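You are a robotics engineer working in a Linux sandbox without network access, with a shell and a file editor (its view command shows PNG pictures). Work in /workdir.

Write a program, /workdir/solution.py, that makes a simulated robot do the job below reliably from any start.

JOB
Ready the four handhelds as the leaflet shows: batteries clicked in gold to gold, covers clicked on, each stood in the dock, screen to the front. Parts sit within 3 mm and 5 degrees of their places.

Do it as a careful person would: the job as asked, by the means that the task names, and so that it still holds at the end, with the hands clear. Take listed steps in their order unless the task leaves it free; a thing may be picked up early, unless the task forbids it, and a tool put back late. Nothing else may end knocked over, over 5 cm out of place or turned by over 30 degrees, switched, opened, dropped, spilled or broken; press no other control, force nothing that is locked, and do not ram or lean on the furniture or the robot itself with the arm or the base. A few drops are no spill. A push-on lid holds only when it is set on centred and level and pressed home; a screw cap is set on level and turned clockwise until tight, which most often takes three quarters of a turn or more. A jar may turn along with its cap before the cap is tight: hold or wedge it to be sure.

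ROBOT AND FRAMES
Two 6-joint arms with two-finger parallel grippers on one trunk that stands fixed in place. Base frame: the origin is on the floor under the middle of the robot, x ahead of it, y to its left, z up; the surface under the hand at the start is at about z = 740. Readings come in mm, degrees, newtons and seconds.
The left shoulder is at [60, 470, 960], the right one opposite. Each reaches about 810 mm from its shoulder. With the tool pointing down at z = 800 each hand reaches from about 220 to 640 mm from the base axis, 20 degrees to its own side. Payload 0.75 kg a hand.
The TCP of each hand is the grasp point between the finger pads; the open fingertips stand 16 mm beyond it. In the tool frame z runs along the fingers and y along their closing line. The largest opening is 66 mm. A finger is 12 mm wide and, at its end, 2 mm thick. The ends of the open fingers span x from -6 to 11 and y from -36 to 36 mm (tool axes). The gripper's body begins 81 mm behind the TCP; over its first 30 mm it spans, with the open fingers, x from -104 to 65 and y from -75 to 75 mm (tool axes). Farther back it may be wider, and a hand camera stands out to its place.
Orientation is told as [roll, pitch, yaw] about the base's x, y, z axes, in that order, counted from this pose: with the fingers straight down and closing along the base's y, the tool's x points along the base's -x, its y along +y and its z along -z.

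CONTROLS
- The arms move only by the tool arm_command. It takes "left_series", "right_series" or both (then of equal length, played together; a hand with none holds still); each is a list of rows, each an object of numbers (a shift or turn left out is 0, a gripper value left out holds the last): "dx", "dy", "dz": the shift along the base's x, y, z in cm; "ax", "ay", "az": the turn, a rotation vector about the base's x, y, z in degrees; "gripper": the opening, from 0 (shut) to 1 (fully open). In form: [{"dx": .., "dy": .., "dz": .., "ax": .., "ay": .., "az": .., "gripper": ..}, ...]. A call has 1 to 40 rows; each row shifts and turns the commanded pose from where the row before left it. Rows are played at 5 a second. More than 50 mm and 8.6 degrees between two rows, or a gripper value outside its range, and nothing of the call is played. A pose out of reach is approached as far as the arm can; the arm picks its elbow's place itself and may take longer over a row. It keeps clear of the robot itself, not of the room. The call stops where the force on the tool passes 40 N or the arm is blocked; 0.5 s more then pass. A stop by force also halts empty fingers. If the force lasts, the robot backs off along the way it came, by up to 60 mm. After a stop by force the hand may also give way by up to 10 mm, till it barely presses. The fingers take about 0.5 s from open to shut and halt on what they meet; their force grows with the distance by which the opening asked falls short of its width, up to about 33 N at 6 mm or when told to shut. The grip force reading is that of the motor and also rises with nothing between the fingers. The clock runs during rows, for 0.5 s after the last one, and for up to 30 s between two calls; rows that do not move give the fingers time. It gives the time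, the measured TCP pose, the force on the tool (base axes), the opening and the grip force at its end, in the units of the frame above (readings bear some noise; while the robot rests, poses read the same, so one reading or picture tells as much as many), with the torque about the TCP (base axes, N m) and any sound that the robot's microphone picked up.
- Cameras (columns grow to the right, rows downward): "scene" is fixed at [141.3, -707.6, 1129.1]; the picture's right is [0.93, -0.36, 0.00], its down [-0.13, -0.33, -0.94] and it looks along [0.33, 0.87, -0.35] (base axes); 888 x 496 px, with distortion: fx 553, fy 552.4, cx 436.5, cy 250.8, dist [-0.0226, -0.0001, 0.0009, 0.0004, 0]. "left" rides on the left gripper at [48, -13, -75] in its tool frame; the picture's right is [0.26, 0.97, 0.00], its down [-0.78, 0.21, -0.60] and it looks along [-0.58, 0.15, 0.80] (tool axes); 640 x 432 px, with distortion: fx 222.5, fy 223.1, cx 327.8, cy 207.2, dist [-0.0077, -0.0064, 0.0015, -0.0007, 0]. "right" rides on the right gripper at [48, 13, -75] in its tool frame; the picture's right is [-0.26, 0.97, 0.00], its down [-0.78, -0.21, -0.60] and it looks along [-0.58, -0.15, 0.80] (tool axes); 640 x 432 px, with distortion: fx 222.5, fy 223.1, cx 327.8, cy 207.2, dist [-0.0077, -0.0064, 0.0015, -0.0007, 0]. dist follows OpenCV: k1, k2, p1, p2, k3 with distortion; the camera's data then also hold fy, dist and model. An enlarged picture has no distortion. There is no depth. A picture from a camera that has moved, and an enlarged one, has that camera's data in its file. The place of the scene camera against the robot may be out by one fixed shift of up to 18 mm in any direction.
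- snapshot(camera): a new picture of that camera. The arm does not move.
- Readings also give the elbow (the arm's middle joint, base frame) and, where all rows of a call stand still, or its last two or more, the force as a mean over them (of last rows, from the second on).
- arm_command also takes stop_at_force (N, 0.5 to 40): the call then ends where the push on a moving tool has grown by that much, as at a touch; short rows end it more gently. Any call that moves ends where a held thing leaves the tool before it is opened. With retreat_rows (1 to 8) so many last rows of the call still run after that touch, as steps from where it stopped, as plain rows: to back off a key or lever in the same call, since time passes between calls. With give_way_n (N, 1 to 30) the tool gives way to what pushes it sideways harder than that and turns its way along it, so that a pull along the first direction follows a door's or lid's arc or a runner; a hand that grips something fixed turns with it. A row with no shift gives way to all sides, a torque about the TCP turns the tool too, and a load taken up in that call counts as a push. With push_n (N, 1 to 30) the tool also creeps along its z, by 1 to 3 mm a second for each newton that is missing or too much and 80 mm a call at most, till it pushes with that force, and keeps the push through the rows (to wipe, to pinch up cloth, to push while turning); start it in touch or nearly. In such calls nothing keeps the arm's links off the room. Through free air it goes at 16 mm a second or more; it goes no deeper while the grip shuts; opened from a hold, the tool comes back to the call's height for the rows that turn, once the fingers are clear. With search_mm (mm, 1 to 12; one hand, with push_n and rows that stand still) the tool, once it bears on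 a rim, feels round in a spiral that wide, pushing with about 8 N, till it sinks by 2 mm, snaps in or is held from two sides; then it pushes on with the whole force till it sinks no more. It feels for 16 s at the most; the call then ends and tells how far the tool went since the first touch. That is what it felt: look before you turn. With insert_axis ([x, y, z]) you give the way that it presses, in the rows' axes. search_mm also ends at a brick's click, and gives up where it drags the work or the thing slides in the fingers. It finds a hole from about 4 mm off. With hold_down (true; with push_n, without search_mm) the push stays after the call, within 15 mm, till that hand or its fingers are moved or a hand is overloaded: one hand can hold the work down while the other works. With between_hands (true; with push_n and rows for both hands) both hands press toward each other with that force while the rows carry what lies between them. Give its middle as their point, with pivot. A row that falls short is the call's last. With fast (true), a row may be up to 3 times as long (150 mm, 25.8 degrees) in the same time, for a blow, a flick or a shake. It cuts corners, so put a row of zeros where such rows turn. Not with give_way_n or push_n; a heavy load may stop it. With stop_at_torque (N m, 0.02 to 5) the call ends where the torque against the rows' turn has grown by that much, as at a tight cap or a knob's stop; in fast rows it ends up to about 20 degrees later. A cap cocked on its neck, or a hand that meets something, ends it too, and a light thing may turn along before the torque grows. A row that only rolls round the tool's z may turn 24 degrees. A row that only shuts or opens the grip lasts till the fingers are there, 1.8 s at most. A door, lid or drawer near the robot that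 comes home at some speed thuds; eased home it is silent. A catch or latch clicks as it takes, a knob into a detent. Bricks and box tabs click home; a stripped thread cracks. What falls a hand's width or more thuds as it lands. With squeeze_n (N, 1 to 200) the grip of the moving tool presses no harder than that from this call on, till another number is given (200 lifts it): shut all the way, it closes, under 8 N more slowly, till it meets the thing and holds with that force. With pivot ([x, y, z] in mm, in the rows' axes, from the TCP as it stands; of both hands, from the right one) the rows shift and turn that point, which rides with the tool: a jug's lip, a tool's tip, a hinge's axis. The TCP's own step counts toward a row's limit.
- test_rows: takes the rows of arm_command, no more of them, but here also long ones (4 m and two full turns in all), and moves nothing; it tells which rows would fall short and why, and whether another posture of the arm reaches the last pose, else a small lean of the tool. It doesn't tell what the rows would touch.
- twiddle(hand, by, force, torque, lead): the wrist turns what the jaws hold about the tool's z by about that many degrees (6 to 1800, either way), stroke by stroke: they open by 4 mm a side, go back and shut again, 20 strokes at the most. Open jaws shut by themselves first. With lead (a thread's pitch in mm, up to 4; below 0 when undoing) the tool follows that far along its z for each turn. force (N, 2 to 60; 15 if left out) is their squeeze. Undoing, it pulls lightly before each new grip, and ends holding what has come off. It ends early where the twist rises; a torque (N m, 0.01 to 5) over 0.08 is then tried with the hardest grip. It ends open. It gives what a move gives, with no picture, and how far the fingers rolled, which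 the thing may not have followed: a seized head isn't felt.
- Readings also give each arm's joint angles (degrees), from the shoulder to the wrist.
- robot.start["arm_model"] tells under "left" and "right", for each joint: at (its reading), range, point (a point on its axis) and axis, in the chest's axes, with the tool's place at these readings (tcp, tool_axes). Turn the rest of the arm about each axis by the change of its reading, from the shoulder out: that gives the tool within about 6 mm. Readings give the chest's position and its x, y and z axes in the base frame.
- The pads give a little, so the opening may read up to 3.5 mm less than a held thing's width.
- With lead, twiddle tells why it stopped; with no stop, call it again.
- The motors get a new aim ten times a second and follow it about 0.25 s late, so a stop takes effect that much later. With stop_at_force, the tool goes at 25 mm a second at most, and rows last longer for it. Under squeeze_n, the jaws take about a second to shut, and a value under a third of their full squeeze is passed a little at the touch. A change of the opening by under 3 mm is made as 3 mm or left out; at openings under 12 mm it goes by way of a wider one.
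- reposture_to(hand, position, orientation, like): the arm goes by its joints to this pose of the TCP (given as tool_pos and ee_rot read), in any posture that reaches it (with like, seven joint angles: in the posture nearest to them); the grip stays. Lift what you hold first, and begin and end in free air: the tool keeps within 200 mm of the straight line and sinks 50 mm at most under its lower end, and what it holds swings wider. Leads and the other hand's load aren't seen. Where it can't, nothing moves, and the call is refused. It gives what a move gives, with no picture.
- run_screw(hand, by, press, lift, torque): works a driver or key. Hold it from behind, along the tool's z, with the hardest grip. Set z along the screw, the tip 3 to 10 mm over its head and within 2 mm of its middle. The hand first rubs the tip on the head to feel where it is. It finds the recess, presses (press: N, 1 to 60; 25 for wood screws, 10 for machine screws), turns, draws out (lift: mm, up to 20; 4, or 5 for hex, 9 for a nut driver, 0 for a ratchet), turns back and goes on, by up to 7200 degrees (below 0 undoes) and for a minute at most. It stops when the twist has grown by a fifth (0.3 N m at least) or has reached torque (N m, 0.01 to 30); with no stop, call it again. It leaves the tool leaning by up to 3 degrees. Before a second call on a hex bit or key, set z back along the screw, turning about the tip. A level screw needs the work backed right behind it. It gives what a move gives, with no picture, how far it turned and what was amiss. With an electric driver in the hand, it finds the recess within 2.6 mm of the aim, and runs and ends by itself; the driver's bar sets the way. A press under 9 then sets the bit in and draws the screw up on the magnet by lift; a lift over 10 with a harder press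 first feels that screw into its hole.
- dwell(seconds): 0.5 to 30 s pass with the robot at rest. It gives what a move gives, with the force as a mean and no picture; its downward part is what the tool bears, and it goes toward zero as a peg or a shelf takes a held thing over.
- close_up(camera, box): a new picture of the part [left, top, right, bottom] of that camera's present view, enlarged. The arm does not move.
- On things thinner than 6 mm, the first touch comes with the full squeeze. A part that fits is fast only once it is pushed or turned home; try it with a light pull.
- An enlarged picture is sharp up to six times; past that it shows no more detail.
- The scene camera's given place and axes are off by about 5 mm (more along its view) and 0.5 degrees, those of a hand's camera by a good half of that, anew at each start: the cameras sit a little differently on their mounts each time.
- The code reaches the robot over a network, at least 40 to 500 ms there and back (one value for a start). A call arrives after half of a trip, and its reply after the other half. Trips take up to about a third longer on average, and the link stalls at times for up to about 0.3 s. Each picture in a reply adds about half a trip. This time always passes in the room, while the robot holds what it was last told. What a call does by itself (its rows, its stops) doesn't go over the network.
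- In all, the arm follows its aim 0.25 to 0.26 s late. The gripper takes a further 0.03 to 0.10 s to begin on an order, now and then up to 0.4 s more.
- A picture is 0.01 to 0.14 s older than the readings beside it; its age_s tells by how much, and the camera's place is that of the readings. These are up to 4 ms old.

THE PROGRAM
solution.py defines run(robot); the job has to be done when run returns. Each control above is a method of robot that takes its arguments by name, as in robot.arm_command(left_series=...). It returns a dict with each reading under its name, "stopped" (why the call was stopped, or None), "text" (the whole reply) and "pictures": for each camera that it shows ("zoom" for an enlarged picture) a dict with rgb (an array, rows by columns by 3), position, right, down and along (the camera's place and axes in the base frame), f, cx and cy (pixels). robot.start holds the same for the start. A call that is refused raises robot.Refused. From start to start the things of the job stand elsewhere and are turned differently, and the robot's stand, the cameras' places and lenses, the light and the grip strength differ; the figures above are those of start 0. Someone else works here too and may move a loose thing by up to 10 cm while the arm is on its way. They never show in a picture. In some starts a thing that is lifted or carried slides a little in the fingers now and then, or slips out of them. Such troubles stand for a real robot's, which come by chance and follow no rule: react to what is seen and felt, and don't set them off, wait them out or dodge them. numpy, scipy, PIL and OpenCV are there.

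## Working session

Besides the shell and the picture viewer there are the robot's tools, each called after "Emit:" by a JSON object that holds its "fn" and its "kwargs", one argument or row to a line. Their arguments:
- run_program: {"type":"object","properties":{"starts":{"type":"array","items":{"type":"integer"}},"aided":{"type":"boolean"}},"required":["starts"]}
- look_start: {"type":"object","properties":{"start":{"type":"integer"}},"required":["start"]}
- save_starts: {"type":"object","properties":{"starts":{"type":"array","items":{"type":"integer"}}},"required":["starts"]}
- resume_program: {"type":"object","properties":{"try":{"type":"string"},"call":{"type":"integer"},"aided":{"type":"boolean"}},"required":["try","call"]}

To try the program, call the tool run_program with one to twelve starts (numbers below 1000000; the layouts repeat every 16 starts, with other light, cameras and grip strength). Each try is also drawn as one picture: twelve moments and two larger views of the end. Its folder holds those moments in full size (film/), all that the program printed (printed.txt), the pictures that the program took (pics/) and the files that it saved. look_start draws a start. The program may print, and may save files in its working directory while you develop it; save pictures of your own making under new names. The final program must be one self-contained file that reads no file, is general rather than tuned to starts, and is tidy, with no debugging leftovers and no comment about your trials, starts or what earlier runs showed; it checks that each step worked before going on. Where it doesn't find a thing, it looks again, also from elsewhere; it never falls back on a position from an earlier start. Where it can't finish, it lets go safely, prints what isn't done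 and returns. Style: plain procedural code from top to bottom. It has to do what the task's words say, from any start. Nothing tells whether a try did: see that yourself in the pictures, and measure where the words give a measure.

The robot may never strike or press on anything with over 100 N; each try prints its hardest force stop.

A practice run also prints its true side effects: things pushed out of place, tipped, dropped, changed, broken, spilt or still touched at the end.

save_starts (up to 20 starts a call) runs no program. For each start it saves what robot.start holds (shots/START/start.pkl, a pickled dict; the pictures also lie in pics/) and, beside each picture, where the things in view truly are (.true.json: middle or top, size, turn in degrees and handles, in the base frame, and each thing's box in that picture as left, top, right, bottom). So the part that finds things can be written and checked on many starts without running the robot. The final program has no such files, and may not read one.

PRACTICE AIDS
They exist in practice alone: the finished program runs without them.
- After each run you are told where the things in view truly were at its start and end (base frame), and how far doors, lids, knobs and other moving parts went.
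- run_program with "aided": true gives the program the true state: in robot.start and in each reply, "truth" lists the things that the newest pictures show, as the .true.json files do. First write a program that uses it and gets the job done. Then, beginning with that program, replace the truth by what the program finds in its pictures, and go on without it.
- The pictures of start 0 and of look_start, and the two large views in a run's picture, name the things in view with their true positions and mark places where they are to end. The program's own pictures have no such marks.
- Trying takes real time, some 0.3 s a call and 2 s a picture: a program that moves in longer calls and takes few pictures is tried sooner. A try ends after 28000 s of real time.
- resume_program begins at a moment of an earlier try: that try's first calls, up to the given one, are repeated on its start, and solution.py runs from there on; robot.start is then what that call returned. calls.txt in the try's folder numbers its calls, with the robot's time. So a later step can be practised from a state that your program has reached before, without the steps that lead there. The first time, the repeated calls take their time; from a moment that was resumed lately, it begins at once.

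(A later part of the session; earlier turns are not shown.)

```bash
cd /workdir; wc -l src/*.py; cat src/1_base.py
```

```text
  335 src/1_base.py
  260 src/2_vision.py
  230 src/3_motion.py
  147 src/4_survey.py
  205 src/5_plan.py
  291 src/6_steps.py
 1468 total
"""Readies four handhelds: batteries in, covers on, each stood in the dock.

Lengths are in mm and poses are 4x4 matrices in the base frame. Things are found by fitting the
edges of small models to hand-camera pictures. The same pictures calibrate the soft arms.
"""
from itertools import combinations, islice, permutations, product

import cv2
import numpy as np

DEG = np.pi / 180
TABLE = 740.0
SIDE = {"left": 1.0, "right": -1.0}
OTHER = {"left": "right", "right": "left"}

ARMS = {}       # hand -> readings, calibration and what it holds
THINGS = []     # what lies or stands on the table, each a dict with kind and pose


class Mishap(Exception):
    """A step did not work: the table has to be looked over before going on."""


# ---------------------------------------------------------------- poses

def rot(vector):
    return cv2.Rodrigues(np.asarray(vector, float))[0]


def rotvec(matrix):
    return cv2.Rodrigues(np.ascontiguousarray(matrix[:3, :3]))[0].ravel()


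def pose(rotation, position):
    result = np.eye(4)
    result[:3, :3], result[:3, 3] = rotation, position
    return result


def frame(x=0.0, y=0.0, z=0.0, roll=0.0, pitch=0.0, yaw=0.0):
    return pose(rot([0, 0, yaw * DEG]) @ rot([0, pitch * DEG, 0]) @ rot([roll * DEG, 0, 0]), [x, y, z])


def inv(p):
    return pose(p[:3, :3].T, -p[:3, :3].T @ p[:3, 3])


def apply(p, points):
    return np.asarray(points) @ p[:3, :3].T + p[:3, 3]


def shifted(p, vector):
    return pose(p[:3, :3], p[:3, 3] + vector)


def raised(p, height):
    return shifted(p, [0, 0, height])


def nudged(p, step):
    """The pose after a shift and a turn about its own origin, both in the outer axes."""
    return pose(rot(step[3:]) @ p[:3, :3], p[:3, 3] + step[:3])


def difference(a, b):
    """The step that nudges b onto a."""
    return np.r_[a[:3, 3] - b[:3, 3], rotvec(a[:3, :3] @ b[:3, :3].T)]


def distance(a, b):
    return np.linalg.norm(a[:3, 3] - b[:3, 3])


def angle(a, b):
    return np.linalg.norm(difference(a, b)[3:]) / DEG


def heading(p):
    return np.arctan2(p[1, 0], p[0, 0]) / DEG


def unit(vectors):
    return vectors / (np.linalg.norm(vectors, axis=-1, keepdims=True) + 1e-12)


# ---------------------------------------------------------------- the arms

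DOWN = frame(pitch=180)
UPPER_ARM, FOREARM, HAND = np.array([59.55, 0.0, 300.0]), 300.0, 199.8
JOINT_MIN = np.radians([-175, -104, 16, -175, 8, -175])
JOINT_MAX = np.radians([175, 70, 178, 175, 126, 175])

# Calibration of one arm: joint offsets, sag per N m, shift of the base, the camera's turn on its mount.
OFFSET, SAG, SHIFT, MOUNT = slice(0, 6), slice(6, 12), slice(12, 15), slice(15, 18)
CAL_START = np.r_[np.zeros(6), np.radians([0, 0, -0.12, -0.4, -0.4, 0]), np.zeros(6)]
CAL_SPREAD = np.r_[np.radians([0.8, 0.8, 0.8, 3, 3, 3, 0.01, 0.04, 0.08, 0.3, 0.2, 0.01]),
                   [6, 6, 5], np.radians([0.25, 0.25, 0.25])]


def shoulder(hand):
    return np.array([60.0, 470.0 * SIDE[hand], 960.0])


def chain(hand, q):
    """The tool's pose, and a point on the axis and the axis of every joint."""
    s = -SIDE[hand]
    r1 = rot([0, 0, s * q[0]])
    r3 = r1 @ rot([0, q[1] + q[2], 0])
    r4 = r3 @ rot([0, 0, s * q[3]])
    r6 = r4 @ rot([0, q[4], 0]) @ rot([0, 0, s * q[5]])
    base = shoulder(hand)
    elbow = base + r1 @ rot([0, q[1], 0]) @ UPPER_ARM
    wrist = elbow + r3[:, 2] * FOREARM
    axes = np.array([[0, 0, s], r1[:, 1], r1[:, 1], s * r3[:, 2], r4[:, 1], s * r6[:, 2]])
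    return pose(r6, wrist + r6[:, 2] * HAND), np.array([base, base, elbow, wrist, wrist, wrist]), axes


def joints_for(hand, tool):
    """Joint angles of the nominal arm, elbow up; beyond its reach the arm is stretched."""
    s = -SIDE[hand]
    wrist = tool[:3, 3] - HAND * tool[:3, 2] - shoulder(hand)
    upper, crook = np.linalg.norm(UPPER_ARM), np.arctan2(UPPER_ARM[0], UPPER_ARM[2])
    bend = np.arccos(np.clip((wrist @ wrist - upper ** 2 - FOREARM ** 2) / (2 * upper * FOREARM), -1, 1))
    q1 = np.arctan2(wrist[1], wrist[0])
    q2 = (np.arctan2(np.hypot(*wrist[:2]), wrist[2]) - crook
          - np.arctan2(FOREARM * np.sin(bend), upper + FOREARM * np.cos(bend)))
    q3 = bend + crook
    m = (rot([0, 0, q1]) @ rot([0, q2 + q3, 0])).T @ tool[:3, :3]
    return np.array([s * q1, q2, q3, s * np.arctan2(m[1, 2], m[0, 2]), np.arccos(np.clip(m[2, 2], -1, 1)),
                     s * np.arctan2(m[2, 1], -m[2, 0])])


def weight_torques(hand, q):
    tool, points, axes = chain(hand, q)
    centres = np.array([(points[1] + points[2]) / 2, (points[2] + points[3]) / 2, apply(tool, [-10, 0, -115])])
    weights = np.array([7.8, 7.4, 7.4]) * (np.array([1, 2, 5]) >= np.arange(6)[:, None])
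    levers = np.einsum("jk,jki->ji", weights, centres - points[:, None]) / 1000
    return levers[:, 0] * axes[:, 1] - levers[:, 1] * axes[:, 0]


def joint_errors(hand, q):
    cal = ARMS[hand]["cal"]
    return cal[OFFSET] + cal[SAG] * weight_torques(hand, q)


def tool_at(hand, q):
    """Where the tool truly is when the joints read q."""
    return shifted(chain(hand, q + joint_errors(hand, q))[0], ARMS[hand]["cal"][SHIFT])


def tool_now(hand):
    return tool_at(hand, ARMS[hand]["q"])


def mount(hand):
    arm = ARMS[hand]
    return nudged(arm["mount"], np.r_[arm["mount shift"], arm["cal"][MOUNT]])


def solve(hand, tool):
    """What the joints have to read for the tool to be truly at this pose."""
    q = joints_for(hand, shifted(tool, -ARMS[hand]["cal"][SHIFT]))
    return q - joint_errors(hand, q)


def spare(hand, tool):
    """Degrees left at the tightest joint, or mm left of the arm's length if that is less."""
    cal = ARMS[hand]["cal"]
    tool = shifted(tool, -cal[SHIFT])
    q = joints_for(hand, tool) - cal[OFFSET]
    length = np.linalg.norm(UPPER_ARM) + FOREARM - np.linalg.norm(apply(tool, [0, 0, -HAND]) - shoulder(hand))
    return min((q - JOINT_MIN).min() / DEG, (JOINT_MAX - q).min() / DEG, length)


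def read_tool(reply, hand):
    return frame(*reply[hand + "_tool_pos"], *reply[hand + "_ee_rot"]) @ DOWN


def read_camera(picture):
    u, _, vt = np.linalg.svd(np.array([picture["right"], picture["down"], picture["along"]]).T)
    return pose(u @ vt, picture["position"])


def take_readings(reply):
    for hand, arm in ARMS.items():
        arm.update(q=joints_for(hand, read_tool(reply, hand)), width=reply[hand + "_grip_width"],
                   force=np.array(reply[hand + "_force"]))
    return reply


def start_arms(start):
    for hand in SIDE:
        picture = start["pictures"][hand]
        ARMS[hand] = {"cal": CAL_START.copy(), "mount": inv(read_tool(start, hand)) @ read_camera(picture),
                      "mount shift": np.zeros(3), "lens": (picture["f"], np.array([picture["cx"], picture["cy"]])),
                      "held": None, "grasp": None, "clicked": False, "adrift": True}
    take_readings(start)
    for hand, arm in ARMS.items():
        arm["aim"] = aim_for(hand, arm["q"])


# ---------------------------------------------------------------- shapes

# Cross-sections of a finger from its tip back: z, range of x, range of y beyond half the opening.
FINGER = [(14.5, (-2, 9), (0, 2.8)), (-17, (-13, 15.5), (2, 16)), (-33, (-19, 21), (3, 24)),
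          (-52, (-23, 27), (3, 27)), (-78, (-30, 26), (0, 34))]

SIZE = {"handheld": np.array([55.8, 148, 20]), "battery": np.array([36, 58, 14.0]),
        "cover": np.array([45, 67, 12.5]), "dock": np.array([364, 106, 18.0])}
PARTS = ["battery", "cover"]
SEAT = {"battery": frame(0, 6, 12), "cover": frame(0, 6, 16.3)}     # in the handheld; +y is its gold, upper end
CUP_SIZE = np.array([72, 36, 42.0])
CUPS = [frame(88 * (k - 1.5), 4, 50.3, roll=-12) for k in range(4)]  # middle of each rim; -y is the dock's front
HALF_TURN = frame(yaw=180)
OVER = frame(pitch=180)                                              # turns a handheld over about its length
SLOTS = [cup @ frame(z=40, roll=90) @ OVER for cup in CUPS]          # a handheld that stands in the cup
YELLOW, BLUE, LIGHT = 0, 1, 2


def finger_sections(width, side):
    return np.array([[[x, side * (width / 2 + y), z] for x in xs for y in ys] for z, xs, ys in FINGER])


def boxes_of(thing, at=None):
    """The thing as solid boxes, each a pose and a size."""
    at = thing["pose"] if at is None else at
    boxes = [(at, SIZE[thing["kind"]])] + [(at @ SEAT[part], SIZE[part]) for part in thing["parts"]]
    if thing["kind"] == "dock":
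        boxes += [(at @ cup @ frame(z=-CUP_SIZE[2] / 2), CUP_SIZE) for cup in CUPS]
    return boxes


def outline_edges(at, size, radius, channel, sign, foot=1.0):
    """Edges of a rounded box, seen where they form its outline; foot weighs those of the underside."""
    edges, half, axes = [], size / 2 - radius, np.eye(3)
    for k, si, sj in product(range(3), (-1, 1), (-1, 1)):
        n1, n2 = si * axes[(k + 1) % 3], sj * axes[(k + 2) % 3]
        middle, along = (n1 + n2) * half, axes[k] * half
        weight = foot if (n1 + n2)[2] < 0 else 1.0
        if weight:
            edges.append((apply(at, middle - along), apply(at, middle + along), at[:3, :3] @ n1, at[:3, :3] @ n2,
                          radius, True, channel, sign, weight))
    return edges


def patch_edges(at, width, length, channel, sign, sides=4):
    """Edges of a rectangle on a face that looks along the z of at; the fourth side is the one at +y."""
    half = np.array([width, length, 0]) / 2
    edges = []
    for out in np.array([[1, 0, 0], [-1, 0, 0], [0, -1, 0], [0, 1, 0]])[:sides]:
        along = np.abs(out[[1, 0, 2]]) * half
        edges.append((apply(at, out * half - along), apply(at, out * half + along), at[:3, 2], at[:3, :3] @ out,
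                      0.0, False, channel, sign, 1.0))
    return edges


def battery_edges(at):
    edges = outline_edges(at, SIZE["battery"], 1.4, BLUE, 1) + patch_edges(at @ frame(0, -8, 7.1), 22.2, 30.2, BLUE, -1)
    for x in (-10, 0, 10):
        edges += patch_edges(at @ frame(x, 23.5, 7.2), 6.1, 11, BLUE, -1, sides=3)
    return edges


def cover_edges(at):
    edges = outline_edges(at, SIZE["cover"], 1.5, LIGHT, -1, foot=0.15)
    for y in (-12, -6, 0, 6, 12):
        edges += patch_edges(at @ frame(0, y, 6.75), 24, 1.6, LIGHT, 1)[2:]
    return edges


def handheld_edges(parts):
    edges = (outline_edges(frame(), SIZE["handheld"], 4.5, YELLOW, 1)
             + patch_edges(frame(0, -52, 10.1), 34.1, 12.1, YELLOW, -1)             # the label
             + patch_edges(OVER @ frame(0, 0, 10.1), 46.8, 136.6, YELLOW, -1)       # the front panel
             + patch_edges(OVER @ frame(0, 30.4, 10.1), 42.2, 66.6, LIGHT, 1)       # the screen
             + patch_edges(OVER @ frame(0, -15.9, 10.1), 26, 9.4, YELLOW, 1))       # the orange key
    if "cover" in parts:
        return edges + cover_edges(SEAT["cover"])
    if "battery" in parts:
        return edges + battery_edges(SEAT["battery"])
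    edges += patch_edges(frame(0, 6.1, 4.9), 36.6, 58.4, YELLOW, -1)
    for x in (-10, 0, 10):
        edges += patch_edges(frame(x, 29.5, 5.2), 6.1, 9.1, LIGHT, 1)
    return edges


def dock_edges():
    edges = outline_edges(frame(z=1), SIZE["dock"] - [0, 0, 2], 4, LIGHT, -1, foot=0.15)
    for cup in CUPS:
        edges += outline_edges(cup @ frame(z=-CUP_SIZE[2] / 2), CUP_SIZE, 1.5, LIGHT, -1, foot=0)
        edges += patch_edges(cup @ frame(0, -18.1, -17.3, roll=90), 14, 14, LIGHT, -1)
    return edges


def sample_edges(edges, step):
    """Edges as arrays of points along them."""
    counts = [max(2, int(np.linalg.norm(e[1] - e[0]) / step)) for e in edges]
    start, end, *rest = [np.repeat(np.array(column), counts, axis=0) for column in zip(*edges)]
    share = np.concatenate([(np.arange(n) + 0.75) / (n + 0.5) for n in counts])[:, None]
    model = dict(zip(("n1", "n2", "radius", "outline", "channel", "sign", "weight"), rest))
    return dict(model, point=start + share * (end - start), along=unit(end - start))


def model_of(thing):
    """The thing's edge points, and the boxes by which it hides its own edges."""
    kind, parts = thing["kind"], thing["parts"]
    if kind == "handheld":
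        rim = [(frame(22.5 * s, 0, 8), np.array([8, 100, 4])) for s in (-1, 1)]
        rim += [(frame(0, 6.1 + 33.4 * s, 8), np.array([50, 8, 4])) for s in (-1, 1)]
        solid = [(frame(z=-2.5), np.array([51, 143, 11]))] + [(SEAT[part], SIZE[part] - 1.6) for part in parts[-1:]]
        return sample_edges(handheld_edges(parts), 3), rim + solid
    if kind == "dock":
        return sample_edges(dock_edges(), 4), [(at, size - 2.5) for at, size in boxes_of(thing, frame())[1:]]
    return sample_edges(battery_edges(frame()) if kind == "battery" else cover_edges(frame()), 3), []


def new_thing(kind, at, parts=(), slot=None):
    """A handheld may have parts and stand in a slot of the dock; a loose part may lie on a handheld."""
    return {"kind": kind, "pose": at, "parts": list(parts), "slot": slot, "on": None}


def things(kind):
    return [thing for thing in THINGS if thing["kind"] == kind]


def forget(thing):
    THINGS[:] = [other for other in THINGS if other is not thing]


def flat(thing, at):
    """The pose of the thing when it lies level on the table near this pose, with the same face up."""
    level = frame(at[0, 3], at[1, 3], yaw=np.arctan2(-at[0, 1], at[1, 1]) / DEG, pitch=180 * (at[2, 2] < 0))
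    return raised(level, TABLE - min(place[2, 3] - size[2] / 2 for place, size in boxes_of(thing, level)))
```

```bash
cd /workdir; cat src/2_vision.py src/3_motion.py
```

```text
# ---------------------------------------------------------------- seeing

CONTRAST = np.array([0.5, 0.35, 0.45])
SCATTER = np.random.default_rng(0).uniform(-1, 1, (900, 6)) * (np.arange(900) > 0)[:, None]


def make_view(hand, picture):
    """A picture as yellowness, blueness and brightness, with the pixels that the fingers leave free."""
    rgb = cv2.GaussianBlur(picture["rgb"].astype(np.float32), (0, 0), 0.8)
    total = rgb.sum(2) + 30
    yellow = 3 * (rgb[..., :2].mean(2) - rgb[..., 2]) / total
    arm = ARMS[hand]
    arm["q"] = joints_for(hand, read_camera(picture) @ inv(arm["mount"]))
    view = {"hand": hand, "q": arm["q"], "width": arm["width"], "image": np.dstack([yellow, -yellow, np.log(total)]),
            "f": picture["f"], "centre": np.array([picture["cx"], picture["cy"]])}
    update_view(view)
    return view


def update_view(view):
    """Places the view's camera by the present calibration and masks the fingers."""
    hand = view["hand"]
    view["camera"] = tool_at(hand, view["q"]) @ mount(hand)
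    free = np.ones(view["image"].shape[:2], np.uint8)
    for side in (-1, 1):
        corners = project(view, apply(inv(mount(hand)), finger_sections(view["width"], side)))
        for k in range(len(corners) - 1):
            hull = cv2.convexHull(corners[k:k + 2].reshape(-1, 2).round().astype(np.int32))
            cv2.fillConvexPoly(free, hull, 0)
    free = cv2.erode(free, np.ones((5, 5), np.uint8), borderValue=0)
    view["free"] = free.astype(bool)


def project(view, points):
    return points[..., :2] / np.maximum(points[..., 2:], 5.0) * view["f"] + view["centre"]


def lookup(image, pixels, *channel):
    column = np.clip(pixels[..., 0] + 0.5, 0, image.shape[1] - 1).astype(int)
    row = np.clip(pixels[..., 1] + 0.5, 0, image.shape[0] - 1).astype(int)
    return image[(row, column, *channel)]


def hidden(eye, points, boxes):
    result = np.zeros(len(points), bool)
    for at, size in boxes:
        start = apply(inv(at), eye)
        ray = apply(inv(at), points) - start + 1e-9
        a, b = (-size / 2 - start) / ray, (size / 2 - start) / ray
        enter, leave = np.minimum(a, b).max(1), np.maximum(a, b).min(1)
        result |= (enter < leave) & (enter < 1) & (leave > 0)
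    return result


def facing_edges(view, model, at, boxes):
    """The model's edge points that no solid hides, in the camera's frame, with their outward directions."""
    local = inv(view["camera"]) @ at
    point = apply(local, model["point"])
    along, n1, n2 = [model[key] @ local[:3, :3].T for key in ("along", "n1", "n2")]
    ray = unit(point)
    a, b = (n1 * ray).sum(1), (n2 * ray).sum(1)
    out = unit(np.cross(along, ray))
    out *= np.sign((out * (n2 + n1 * model["outline"][:, None])).sum(1))[:, None]
    point = point + out * model["radius"][:, None]
    index = np.nonzero(np.where(model["outline"], a * b < 0, a < -0.12) & (point[:, 2] > 15))[0]
    index = index[~hidden(view["camera"][:3, 3], apply(view["camera"], point[index]), boxes)]
    return index, point[index], out[index]


def rough_fit(view, model, at, boxes, spread):
    """Tries poses within the spread, in narrowing rounds, for the best contrast across the edges."""
    for scale in (2.0, 0.8, 0.3):
        index, point, out = facing_edges(view, model, at, boxes)
        if lookup(view["free"], project(view, point)).sum() < 8:
            break
        keep = slice(None, None, 1 + len(index) // 130)
        index, point, out = index[keep], point[keep], out[keep]
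        local = inv(view["camera"]) @ at
        steps = SCATTER * spread * scale
        shift, turn = steps[:, :3] @ local[:3, :3].T, steps[:, 3:] @ local[:3, :3].T
        pixels = project(view, point + shift[:, None] + np.cross(turn[:, None], point - local[:3, 3]))
        reach = np.maximum(1.5, np.clip(0.2 * scale * spread[:3].max(), 0.7, 5) * view["f"] / point[:, 2:])
        across = unit(out[:, :2]) * reach
        channel = model["channel"][index]
        step = lookup(view["image"], pixels - across, channel) - lookup(view["image"], pixels + across, channel)
        score = np.tanh(step * model["sign"][index] / CONTRAST[channel])
        best = steps[np.where(lookup(view["free"], pixels), score, 0.15).sum(1).argmax()]
        at = at @ nudged(frame(), best)
    return at


def find_edges(view, model, at, boxes, reach):
    """Searches the picture across each visible edge point; gives the finds and how many were sought."""
    index, point, out = facing_edges(view, model, at, boxes)
    pixels = project(view, point)
    free = lookup(view["free"], pixels)
    index, pixels, out = index[free], pixels[free], out[free]
    if not len(index):
        return index, pixels, out, 0
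    across, offsets, rows = unit(out[:, :2]), np.arange(-reach - 2.0, reach + 3), np.arange(len(index))
    profile = 0
    for aside in (-1.5, 0, 1.5):
        line = (pixels + aside * across[:, ::-1] * [1, -1])[:, None] + offsets[:, None] * across[:, None]
        profile = profile + cv2.remap(view["image"], line.astype(np.float32), None, cv2.INTER_LINEAR,
                                      borderMode=cv2.BORDER_REPLICATE)[rows, :, model["channel"][index]]
    slope = (profile[:, :-2] - profile[:, 2:]) / 6 * model["sign"][index][:, None]
    left, middle, right, offsets = slope[:, :-2], slope[:, 1:-1], slope[:, 2:], offsets[2:-2]
    peak = (middle >= left) & (middle > right) & (middle > 0.025)
    merit = np.sqrt(np.where(peak, middle, 0)) * np.exp(-0.5 * (offsets / reach) ** 2)
    k = merit.argmax(1)
    left, middle, right, found = left[rows, k], middle[rows, k], right[rows, k], peak[rows, k]
    offset = offsets[k] + 0.5 * (left - right) / np.minimum(left - 2 * middle + right, -1e-9)
    return index[found], (pixels + offset[:, None] * across)[found], out[found], len(index)


def edge_errors(view, model, at, index, pixels, out):
    """Pixel distances of the finds from the model's edges, and how a nudge of the model changes them."""
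    camera = view["camera"]
    point = apply(at, model["point"][index])
    ray = np.c_[(pixels - view["centre"]) / view["f"], np.ones(len(index))]
    normal = unit(np.cross(model["along"][index] @ at[:3, :3].T @ camera[:3, :3], ray))
    normal *= np.sign((normal * out).sum(1))[:, None]
    local = apply(inv(camera), point)
    scale = view["f"] / local[:, 2] / np.linalg.norm(normal[:, :2], axis=1)
    slope = normal @ camera[:3, :3].T * scale[:, None]
    error = ((normal * local).sum(1) + model["radius"][index]) * scale
    return error, np.c_[slope, np.cross(point - at[:3, 3], slope)]


def fine_fit(view, model, at, boxes, guess, spread, reaches=(6, 4, 3, 3)):
    """Least-squares fit of the edges, held to the guess by the spread."""
    axes = np.kron(np.eye(2), guess[:3, :3])
    prior = axes @ np.diag(spread ** -2.0) @ axes.T
    for reach in reaches:
        index, pixels, out, sought = find_edges(view, model, at, boxes, reach)
        if len(index) < 10:
            return {"pose": at, "share": 0.0, "count": 0}
        for k in range(3):
            error, slope = edge_errors(view, model, at, index, pixels, out)
            noise = max(0.6, reach / (3 + 2 * k))
            weight = model["weight"][index] / (noise ** 2 + error ** 2) / 4
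            info = slope.T @ (slope * weight[:, None])
            at = nudged(at, -np.linalg.solve(info + prior, slope.T @ (weight * error) + prior @ difference(at, guess)))
    count = (np.abs(error) < np.maximum(1.0, 0.5 * np.linalg.norm(slope[:, :3], axis=1))).sum()
    doubt = np.sqrt(np.linalg.eigvalsh(np.linalg.inv(info + prior)[:3, :3])[-1])
    return {"pose": at, "share": count / sought, "count": count, "info": info, "doubt": doubt}


def spread_of(x, y, z, roll, pitch, yaw):
    """How far a guess may be off, in mm and degrees along the thing's own axes."""
    return np.array([x, y, z, roll * DEG, pitch * DEG, yaw * DEG])


def locate(view, thing, guess, spread):
    """Fits the thing to the view near the guess."""
    model, own = model_of(thing)
    others = [box for other in THINGS if other is not thing and distance(other["pose"], guess) > 8
              for box in boxes_of(other)]
    at = rough_fit(view, model, guess, others + [(guess @ place, size) for place, size in own], spread)
    for reaches in ((7, 4), (3, 3)):
        fit = fine_fit(view, model, at, others + [(at @ place, size) for place, size in own], guess, spread, reaches)
        at = fit["pose"]
    fit["good"] = fit["count"] >= 24 and fit["share"] > (0.45 if thing["kind"] == "dock" or thing["on"] else 0.65)
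    fit["merit"] = fit["count"] * fit["share"] ** 2 * fit["good"]
    return fit


def candidates(view, kind, height):
    """Places where a patch of the kind's colour and size shows in the view laid flat at this height."""
    cell = 6 if kind == "dock" else 4
    x, y = np.meshgrid(np.arange(120, 800, cell), np.arange(-760, 760, cell))
    local = apply(inv(view["camera"]), np.dstack([x, y, np.full(x.shape, height)]))
    pixels = project(view, local)
    seen = lookup(view["free"], pixels) & (np.linalg.norm(local, axis=2) < 2.3 * (view["camera"][2, 3] - height))
    if seen.sum() < 200:
        return []
    yellow, _, light = np.moveaxis(lookup(view["image"], pixels), 2, 0)
    table = seen & (light >= np.percentile(light[seen], 50))
    yellow = yellow - np.median(yellow[table])
    if kind in ("handheld", "battery"):
        value = np.clip(yellow / 0.6 if kind == "handheld" else -yellow / 0.4, 0, 1)
    else:
        value = np.clip(np.median(light[table]) - light - 0.15, 0, 0.8) / 0.8 * (np.abs(yellow) < 0.3)
    value = (value * seen).astype(np.float32)
    half = SIZE[kind][:2] / 2
    radius = int(np.hypot(*half) / cell) + 4
    u, v = np.mgrid[-radius:radius + 1, -radius:radius + 1][::-1] * cell
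    yaws, scores = np.arange(0, 180, 5 if kind == "dock" else 10), []
    for cos, sin in zip(np.cos(yaws * DEG), np.sin(yaws * DEG)):
        beyond = np.maximum(np.abs(u * cos + v * sin) - half[0], np.abs(v * cos - u * sin) - half[1])
        inside, ring = beyond < 0, (beyond > cell) & (beyond < 3.5 * cell)
        kernel = (inside / inside.sum() - ring / ring.sum()).astype(np.float32)
        scores.append(cv2.filter2D(value, -1, kernel, borderType=cv2.BORDER_CONSTANT))
    score, best, result = np.max(scores, 0), np.argmax(scores, 0), []
    while score.max() > 0.3 and len(result) < (1 if kind == "dock" else 8):
        k = np.unravel_index(score.argmax(), score.shape)
        result.append(frame(x[k], y[k], height - SIZE[kind][2] / 3, yaw=yaws[best[k]]))
        score[np.hypot(x - x[k], y - y[k]) < 40] = 0
    return result


def calibrate_mount(hand, views):
    """Places the camera against the fingers, whose outline shows in the brightest of many views."""
    edges, half = [], views[0]["width"] / 2
    for s in (-1, 1):
        upper, lower = np.array([8.4, s * half, 13.9]), np.array([-1.2, s * half, 13.9])
        for a, b, out in ((upper + [0, s * 2.36, 0], [14.8, s * (half + 15.3), -17.1], [1, 0, 1]),
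                          (upper, lower, [0, -s, 1]), (lower, [-17.7, s * (half + 4.5), -32.1], [0, -s, 0])):
            edges.append((a, np.array(b), [-0.6, 0, -0.8], out, 0.0, False, LIGHT, -1, 1.0))
    view = dict(views[0], image=np.max([v["image"] for v in views], 0), camera=ARMS[hand]["mount"],
                free=np.ones_like(views[0]["free"]))
    model, spread = sample_edges(edges, 1.5), spread_of(5, 5, 5, 0.05, 0.05, 0.05)
    fit = fine_fit(view, model, rough_fit(view, model, frame(), [], spread), [], frame(), spread, (10, 6, 4, 3, 3))
    if fit["share"] > 0.5:
        ARMS[hand]["mount shift"] = -fit["pose"][:3, 3]
    return fit["share"] > 0.5


def calibrate_arms(views):
    """Adjusts both arms' calibration and the things' places so that all sightings agree."""
    hands, n = list(ARMS), len(CAL_START)
    first_view = 2 * n + 3 * len(THINGS)
    shake = np.tile(spread_of(0.8, 0.8, 0.6, 0.2, 0.2, 0.1), len(views))
    prior = np.r_[np.tile(CAL_SPREAD, 2), np.tile(spread_of(100, 100, 30, 0, 0, 30)[[0, 1, 5]], len(THINGS)), shake] ** -2
    column = {id(thing): 2 * n + 3 * k for k, thing in enumerate(THINGS)}
    blocks = []
    for k, view in enumerate(views):
        hand, q = view["hand"], view["q"]
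        tool, points, axes = chain(hand, q)
        camera = tool_at(hand, q) @ mount(hand)
        joints = np.r_[np.cross(axes, camera[:3, 3] - points).T, axes.T]
        by_cal = np.c_[joints, joints * weight_torques(hand, q), np.eye(6)[:, :3], np.r_[np.zeros((3, 3)), tool[:3, :3]]]
        for sighting in view["sightings"]:
            thing, seen, lever, rows = sighting["thing"], camera @ sighting["local"], np.eye(6), np.zeros((6, len(prior)))
            lever[:3, 3:] = np.cross(np.eye(3), seen[:3, 3] - camera[:3, 3]).T
            rows[:, n * hands.index(hand):][:, :n] = lever @ by_cal
            rows[:, first_view + 6 * k:][:, :6] = lever
            rows[:, column[id(thing)]:][:, :3] = -np.eye(6)[:, [0, 1, 5]]
            root = np.linalg.cholesky(sighting["info"] + 1e-6 * np.eye(6)).T
            blocks.append((root @ rows, root @ difference(seen, thing["pose"])))
    if not blocks:
        return
    rows, errors = np.array([b[0] for b in blocks]), np.array([b[1] for b in blocks])
    strayed = np.zeros(len(prior))
    strayed[:2 * n] = np.concatenate([ARMS[hand]["cal"] - CAL_START for hand in hands])
    weight = np.ones(len(blocks))
    for _ in range(5):
        weighted = (rows * weight[:, None, None]).reshape(-1, len(prior)).T
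        step = -np.linalg.solve(weighted @ rows.reshape(-1, len(prior)) + np.diag(prior),
                                weighted @ errors.ravel() + prior * strayed)
        weight = 1 / (1 + ((rows @ step + errors) ** 2).sum(1) / 12)
    for k, hand in enumerate(hands):
        ARMS[hand]["cal"] = ARMS[hand]["cal"] + step[n * k:n * k + n]
    for thing in THINGS:
        x, y, yaw = step[column[id(thing)]:][:3]
        thing["pose"] = nudged(thing["pose"], np.array([x, y, 0, 0, 0, yaw]))
    for view in views:
        update_view(view)


# ---------------------------------------------------------------- moving

ROW_KEYS = ("dx", "dy", "dz", "ax", "ay", "az")
DROOP = np.radians([0, 0.19, 0.13, 0, 0, 0])      # per N m: how far a joint rests from its command
STICK = 0.25 * DEG                                # how far the command leads before the first joint begins to move
UP = np.array([0, 0, 1.0])
OPEN = 66.0
DECK = (frame(-6, 0, 744), np.array([400, 1400, 200.0]))     # the robot's own base, with the margin that it keeps


def box_points(at, size, step):
    """Points on the surface of a box."""
    grid = np.array(list(product(*[np.linspace(-1, 1, 2 + int(side / step)) for side in size])))
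    return apply(at, grid[np.abs(grid).max(1) == 1] * size / 2)


BODY_BOXES = [(frame(-18, 0, -116), np.array([172, 150, 70])), (frame(50, 0, -80), np.array([36, 60, 30])),
              (frame(0, 0, -200), np.array([80, 80, 80]))]
BODY = np.concatenate([box_points(at, size, 30) for at, size in BODY_BOXES])


def hand_points(width):
    """Points on the hand's surface in the tool frame: the fingers first."""
    sections = np.array([finger_sections(width, side) for side in (-1, 1)])
    between = [sections[:, :-1] + share * np.diff(sections, axis=1) for share in (0, 0.25, 0.5, 0.75)]
    return np.r_[np.reshape(between, (-1, 3)), BODY]


def obstacles(*ignored):
    return [DECK] + [box for thing in THINGS if not any(thing is other for other in ignored) for box in boxes_of(thing)]


def leaflet_zone():
    """The space behind the dock in which the leaflet stands."""
    feet = [frame(dock["pose"][0, 3] + 110, dock["pose"][1, 3], TABLE, pitch=15) for dock in things("dock")]
    return [(foot @ frame(100, 0, 140), np.array([200, 640, 280])) for foot in feet]


def gap_between(points, boxes, result=200.0):
    """The least distance of the points from the boxes, unless the given result is less."""
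    low, high = points.min(0), points.max(0)
    for at, size in boxes:
        if np.linalg.norm(np.clip(at[:3, 3], low, high) - at[:3, 3]) < np.linalg.norm(size) / 2 + result:
            beyond = np.abs((points - at[:3, 3]) @ at[:3, :3]) - size / 2
            gaps = np.linalg.norm(np.maximum(beyond, 0), axis=1) + np.minimum(beyond.max(1), 0)
            result = min(result, gaps.min())
    return result


def clearance(points, boxes):
    return gap_between(points, boxes, points[:, 2].min() - TABLE)


def moving_points(hand):
    """The hand and what it holds, in the tool frame."""
    arm = ARMS[hand]
    load = boxes_of(arm["held"], inv(arm["grasp"])) if arm["held"] else []
    return np.concatenate([hand_points(arm["width"])] + [box_points(at, size, 20) for at, size in load])


def note(reply):
    """Takes in the readings of a reply; a held thing goes with its hand."""
    take_readings(reply)
    for hand, arm in ARMS.items():
        if arm["held"]:
            arm["held"]["pose"] = tool_now(hand) @ inv(arm["grasp"])
    return reply


def rows_between(hand, start, end, longest):
    """Rows that take the command from one set of joint angles straight to another."""
    count = 1
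    while True:
        tools = [chain(hand, q)[0] for q in np.linspace(start, end, count + 1)]
        steps = np.array([difference(b, a) for a, b in zip(tools, tools[1:])]) / np.repeat([10, DEG], 3)
        excess = max(np.linalg.norm(steps[:, :3], axis=1).max() * 10 / longest,
                     np.linalg.norm(steps[:, 3:], axis=1).max() / 8.2)
        if excess <= 1:
            return [dict(zip(ROW_KEYS, map(float, step))) for step in steps]
        count = max(count + 1, int(count * excess))


def play(robot, hand, rows):
    """Plays rows and tells why they stopped, if they did; the command then starts afresh from where the arm is."""
    arm = ARMS[hand]
    for first in range(0, len(rows), 40):
        reply = note(robot.arm_command(**{hand + "_series": rows[first:first + 40]}))
        arm["clicked"] |= "snap" in reply["text"]
        if reply["stopped"] or "out of reach" in reply["text"]:
            arm.update(aim=aim_for(hand, arm["q"]), adrift=True)
            return reply["stopped"] or "out of reach"
    return None


def command(robot, hand, aims, longest=45):
    """Sends the command through these joint angles."""
    arm = ARMS[hand]
    aims = [arm["aim"]] + [np.clip(aim, JOINT_MIN, JOINT_MAX) for aim in aims]
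    arm["aim"] = aims[-1]
    stopped = play(robot, hand, [row for a, b in zip(aims, aims[1:]) for row in rows_between(hand, a, b, longest)])
    if stopped:
        raise Mishap(f"the {hand} hand was stopped: {stopped}")


def anchor(robot, hand):
    """Gives the present aim as an absolute pose, so that the relative rows count from a known one."""
    arm = ARMS[hand]
    tool = chain(hand, arm["aim"])[0]
    r = (tool @ DOWN)[:3, :3]
    angles = np.array([np.arctan2(r[2, 1], r[2, 2]), -np.arcsin(r[2, 0]), np.arctan2(r[1, 0], r[0, 0])]) / DEG
    try:
        note(robot.reposture_to(hand=hand, position=tool[:3, 3].tolist(), orientation=angles.tolist(),
                                like=np.insert(arm["aim"] / DEG, 2, 0).tolist()))
        arm["adrift"] = False
    except robot.Refused:
        pass


def aim_for(hand, q):
    return q - DROOP * weight_torques(hand, q)


def route(hand, goal):
    """Joint angles for the lowest way to the goal that keeps clear of everything."""
    points, other = moving_points(hand), tool_now(OTHER[hand])
    boxes = obstacles(ARMS[hand]["held"]) + [(other @ at, size) for at, size in BODY_BOXES]
    start = tool_now(hand)
    lows = [apply(tool, points)[:, 2].min() for tool in (start, goal)]
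    needed = min(18, *[clearance(apply(tool, points), boxes) - 4 for tool in (start, goal)])
    best = -np.inf, None
    for height in TABLE + np.array([45, 60, 80, 105, 140, 200]):
        ends = [solve(hand, raised(tool, max(0, height - low))) for tool, low in zip((start, goal), lows)]
        way = [ARMS[hand]["q"]]
        for q in np.linspace(*ends, 2 + int(np.abs(ends[1] - ends[0]).max() / (15 * DEG))):
            tool = tool_at(hand, q)
            lack = height - apply(tool, points)[:, 2].min()
            lifted = solve(hand, raised(tool, lack)) if lack > 3 else q
            way.append(lifted if np.abs(lifted - q).max() < 45 * DEG else q)
        way.append(solve(hand, goal))
        least = min(clearance(apply(tool_at(hand, q), points), boxes)
                    for a, b in zip(way, way[1:]) for q in np.linspace(a, b, 4, endpoint=False))
        best = max(best, (least, way), key=lambda option: option[0])
        if least >= needed:
            break
    if best[0] < min(needed, 4):
        raise Mishap(f"the {hand} hand has no clear way")
    return [b for a, b in zip(best[1], best[1][1:]) if np.abs(b - a).max() > 1e-3] or best[1][-1:]


def travel(robot, hand, goal):
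    """Goes through free air to within some millimetres of the goal."""
    command(robot, hand, [aim_for(hand, q) for q in route(hand, goal)])
    if ARMS[hand]["adrift"]:
        anchor(robot, hand)


def offset_from(hand, goal, back):
    """How far the tool is from the goal along the direction back, and across it."""
    error = tool_now(hand)[:3, 3] - goal[:3, 3]
    return error @ back, np.linalg.norm(np.cross(error, back))


def approach(robot, hand, goal, back, gap, stride=12.0):
    """Closes in on the goal from the direction back, up to the gap, and steers the soft arm into line on the way.

    Tells whether it got there without meeting anything.
    """
    arm = ARMS[hand]
    for _ in range(20):
        height = offset_from(hand, goal, back)[0]
        if height < gap + 1 or arm["force"] @ back > 13:
            break
        level = solve(hand, shifted(goal, back * height))
        ahead = solve(hand, shifted(goal, back * (height - np.clip((height - gap + 2) / 2.5, 2, stride))))
        error = level - arm["q"]
        change = ahead - level + error * np.clip(offset_from(hand, goal, back)[1], 0.4, 0.75)
        aim, way = arm["aim"] + change, np.clip(change[0] / (0.15 * DEG), -1, 1)
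        aim[0] = arm["q"][0] + change[0] + way * max((arm["aim"] - arm["q"])[0] * np.sign(way), STICK)
        command(robot, hand, [aim], longest=25)
    return offset_from(hand, goal, back)[0] < gap + 2.5


def push(robot, hand, shift):
    """Moves the command on from where it is, so that the arm keeps the load that it bears."""
    arm = ARMS[hand]
    command(robot, hand, [arm["aim"] + solve(hand, shifted(tool_now(hand), shift)) - arm["q"]], longest=8)


def back_off(robot, hand, shift):
    command(robot, hand, [aim_for(hand, solve(hand, shifted(tool_now(hand), shift)))], longest=15)


def press(robot, hand, back, force):
    """Goes on in short steps until something clicks or pushes back with the force."""
    arm = ARMS[hand]
    for _ in range(16):
        if arm["clicked"] or arm["force"] @ back > force:
            break
        push(robot, hand, -2.5 * back)


def set_grip(robot, hand, width):
    play(robot, hand, [{"gripper": width / OPEN}, {}])


def rest_pose(hand):
    return frame(300, 480 * SIDE[hand], 1000) @ DOWN


def park(robot, hand):
    if distance(tool_now(hand), rest_pose(hand)) > 40:
        travel(robot, hand, rest_pose(hand))


def look(robot, hand, box):
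    return make_view(hand, robot.close_up(camera=hand, box=box)["pictures"]["zoom"])


def look_at(robot, hand, *solids):
    """A close-up that frames these boxes."""
    f, centre = ARMS[hand]["lens"]
    corners = np.concatenate([box_points(at, size + 24, 1000) for at, size in solids])
    pixels = project({"f": f, "centre": centre}, apply(inv(tool_now(hand) @ mount(hand)), corners))
    whole = np.array([640, 432])
    low, high = np.clip(pixels.min(0), 0, whole), np.clip(pixels.max(0), 0, whole)
    size = whole * np.clip(((high - low) / whole).max(), 0.25, 1)
    corner = np.clip((low + high - size) / 2, 0, whole - size)
    return look(robot, hand, [int(v) for v in (*corner, *(corner + size))])
```

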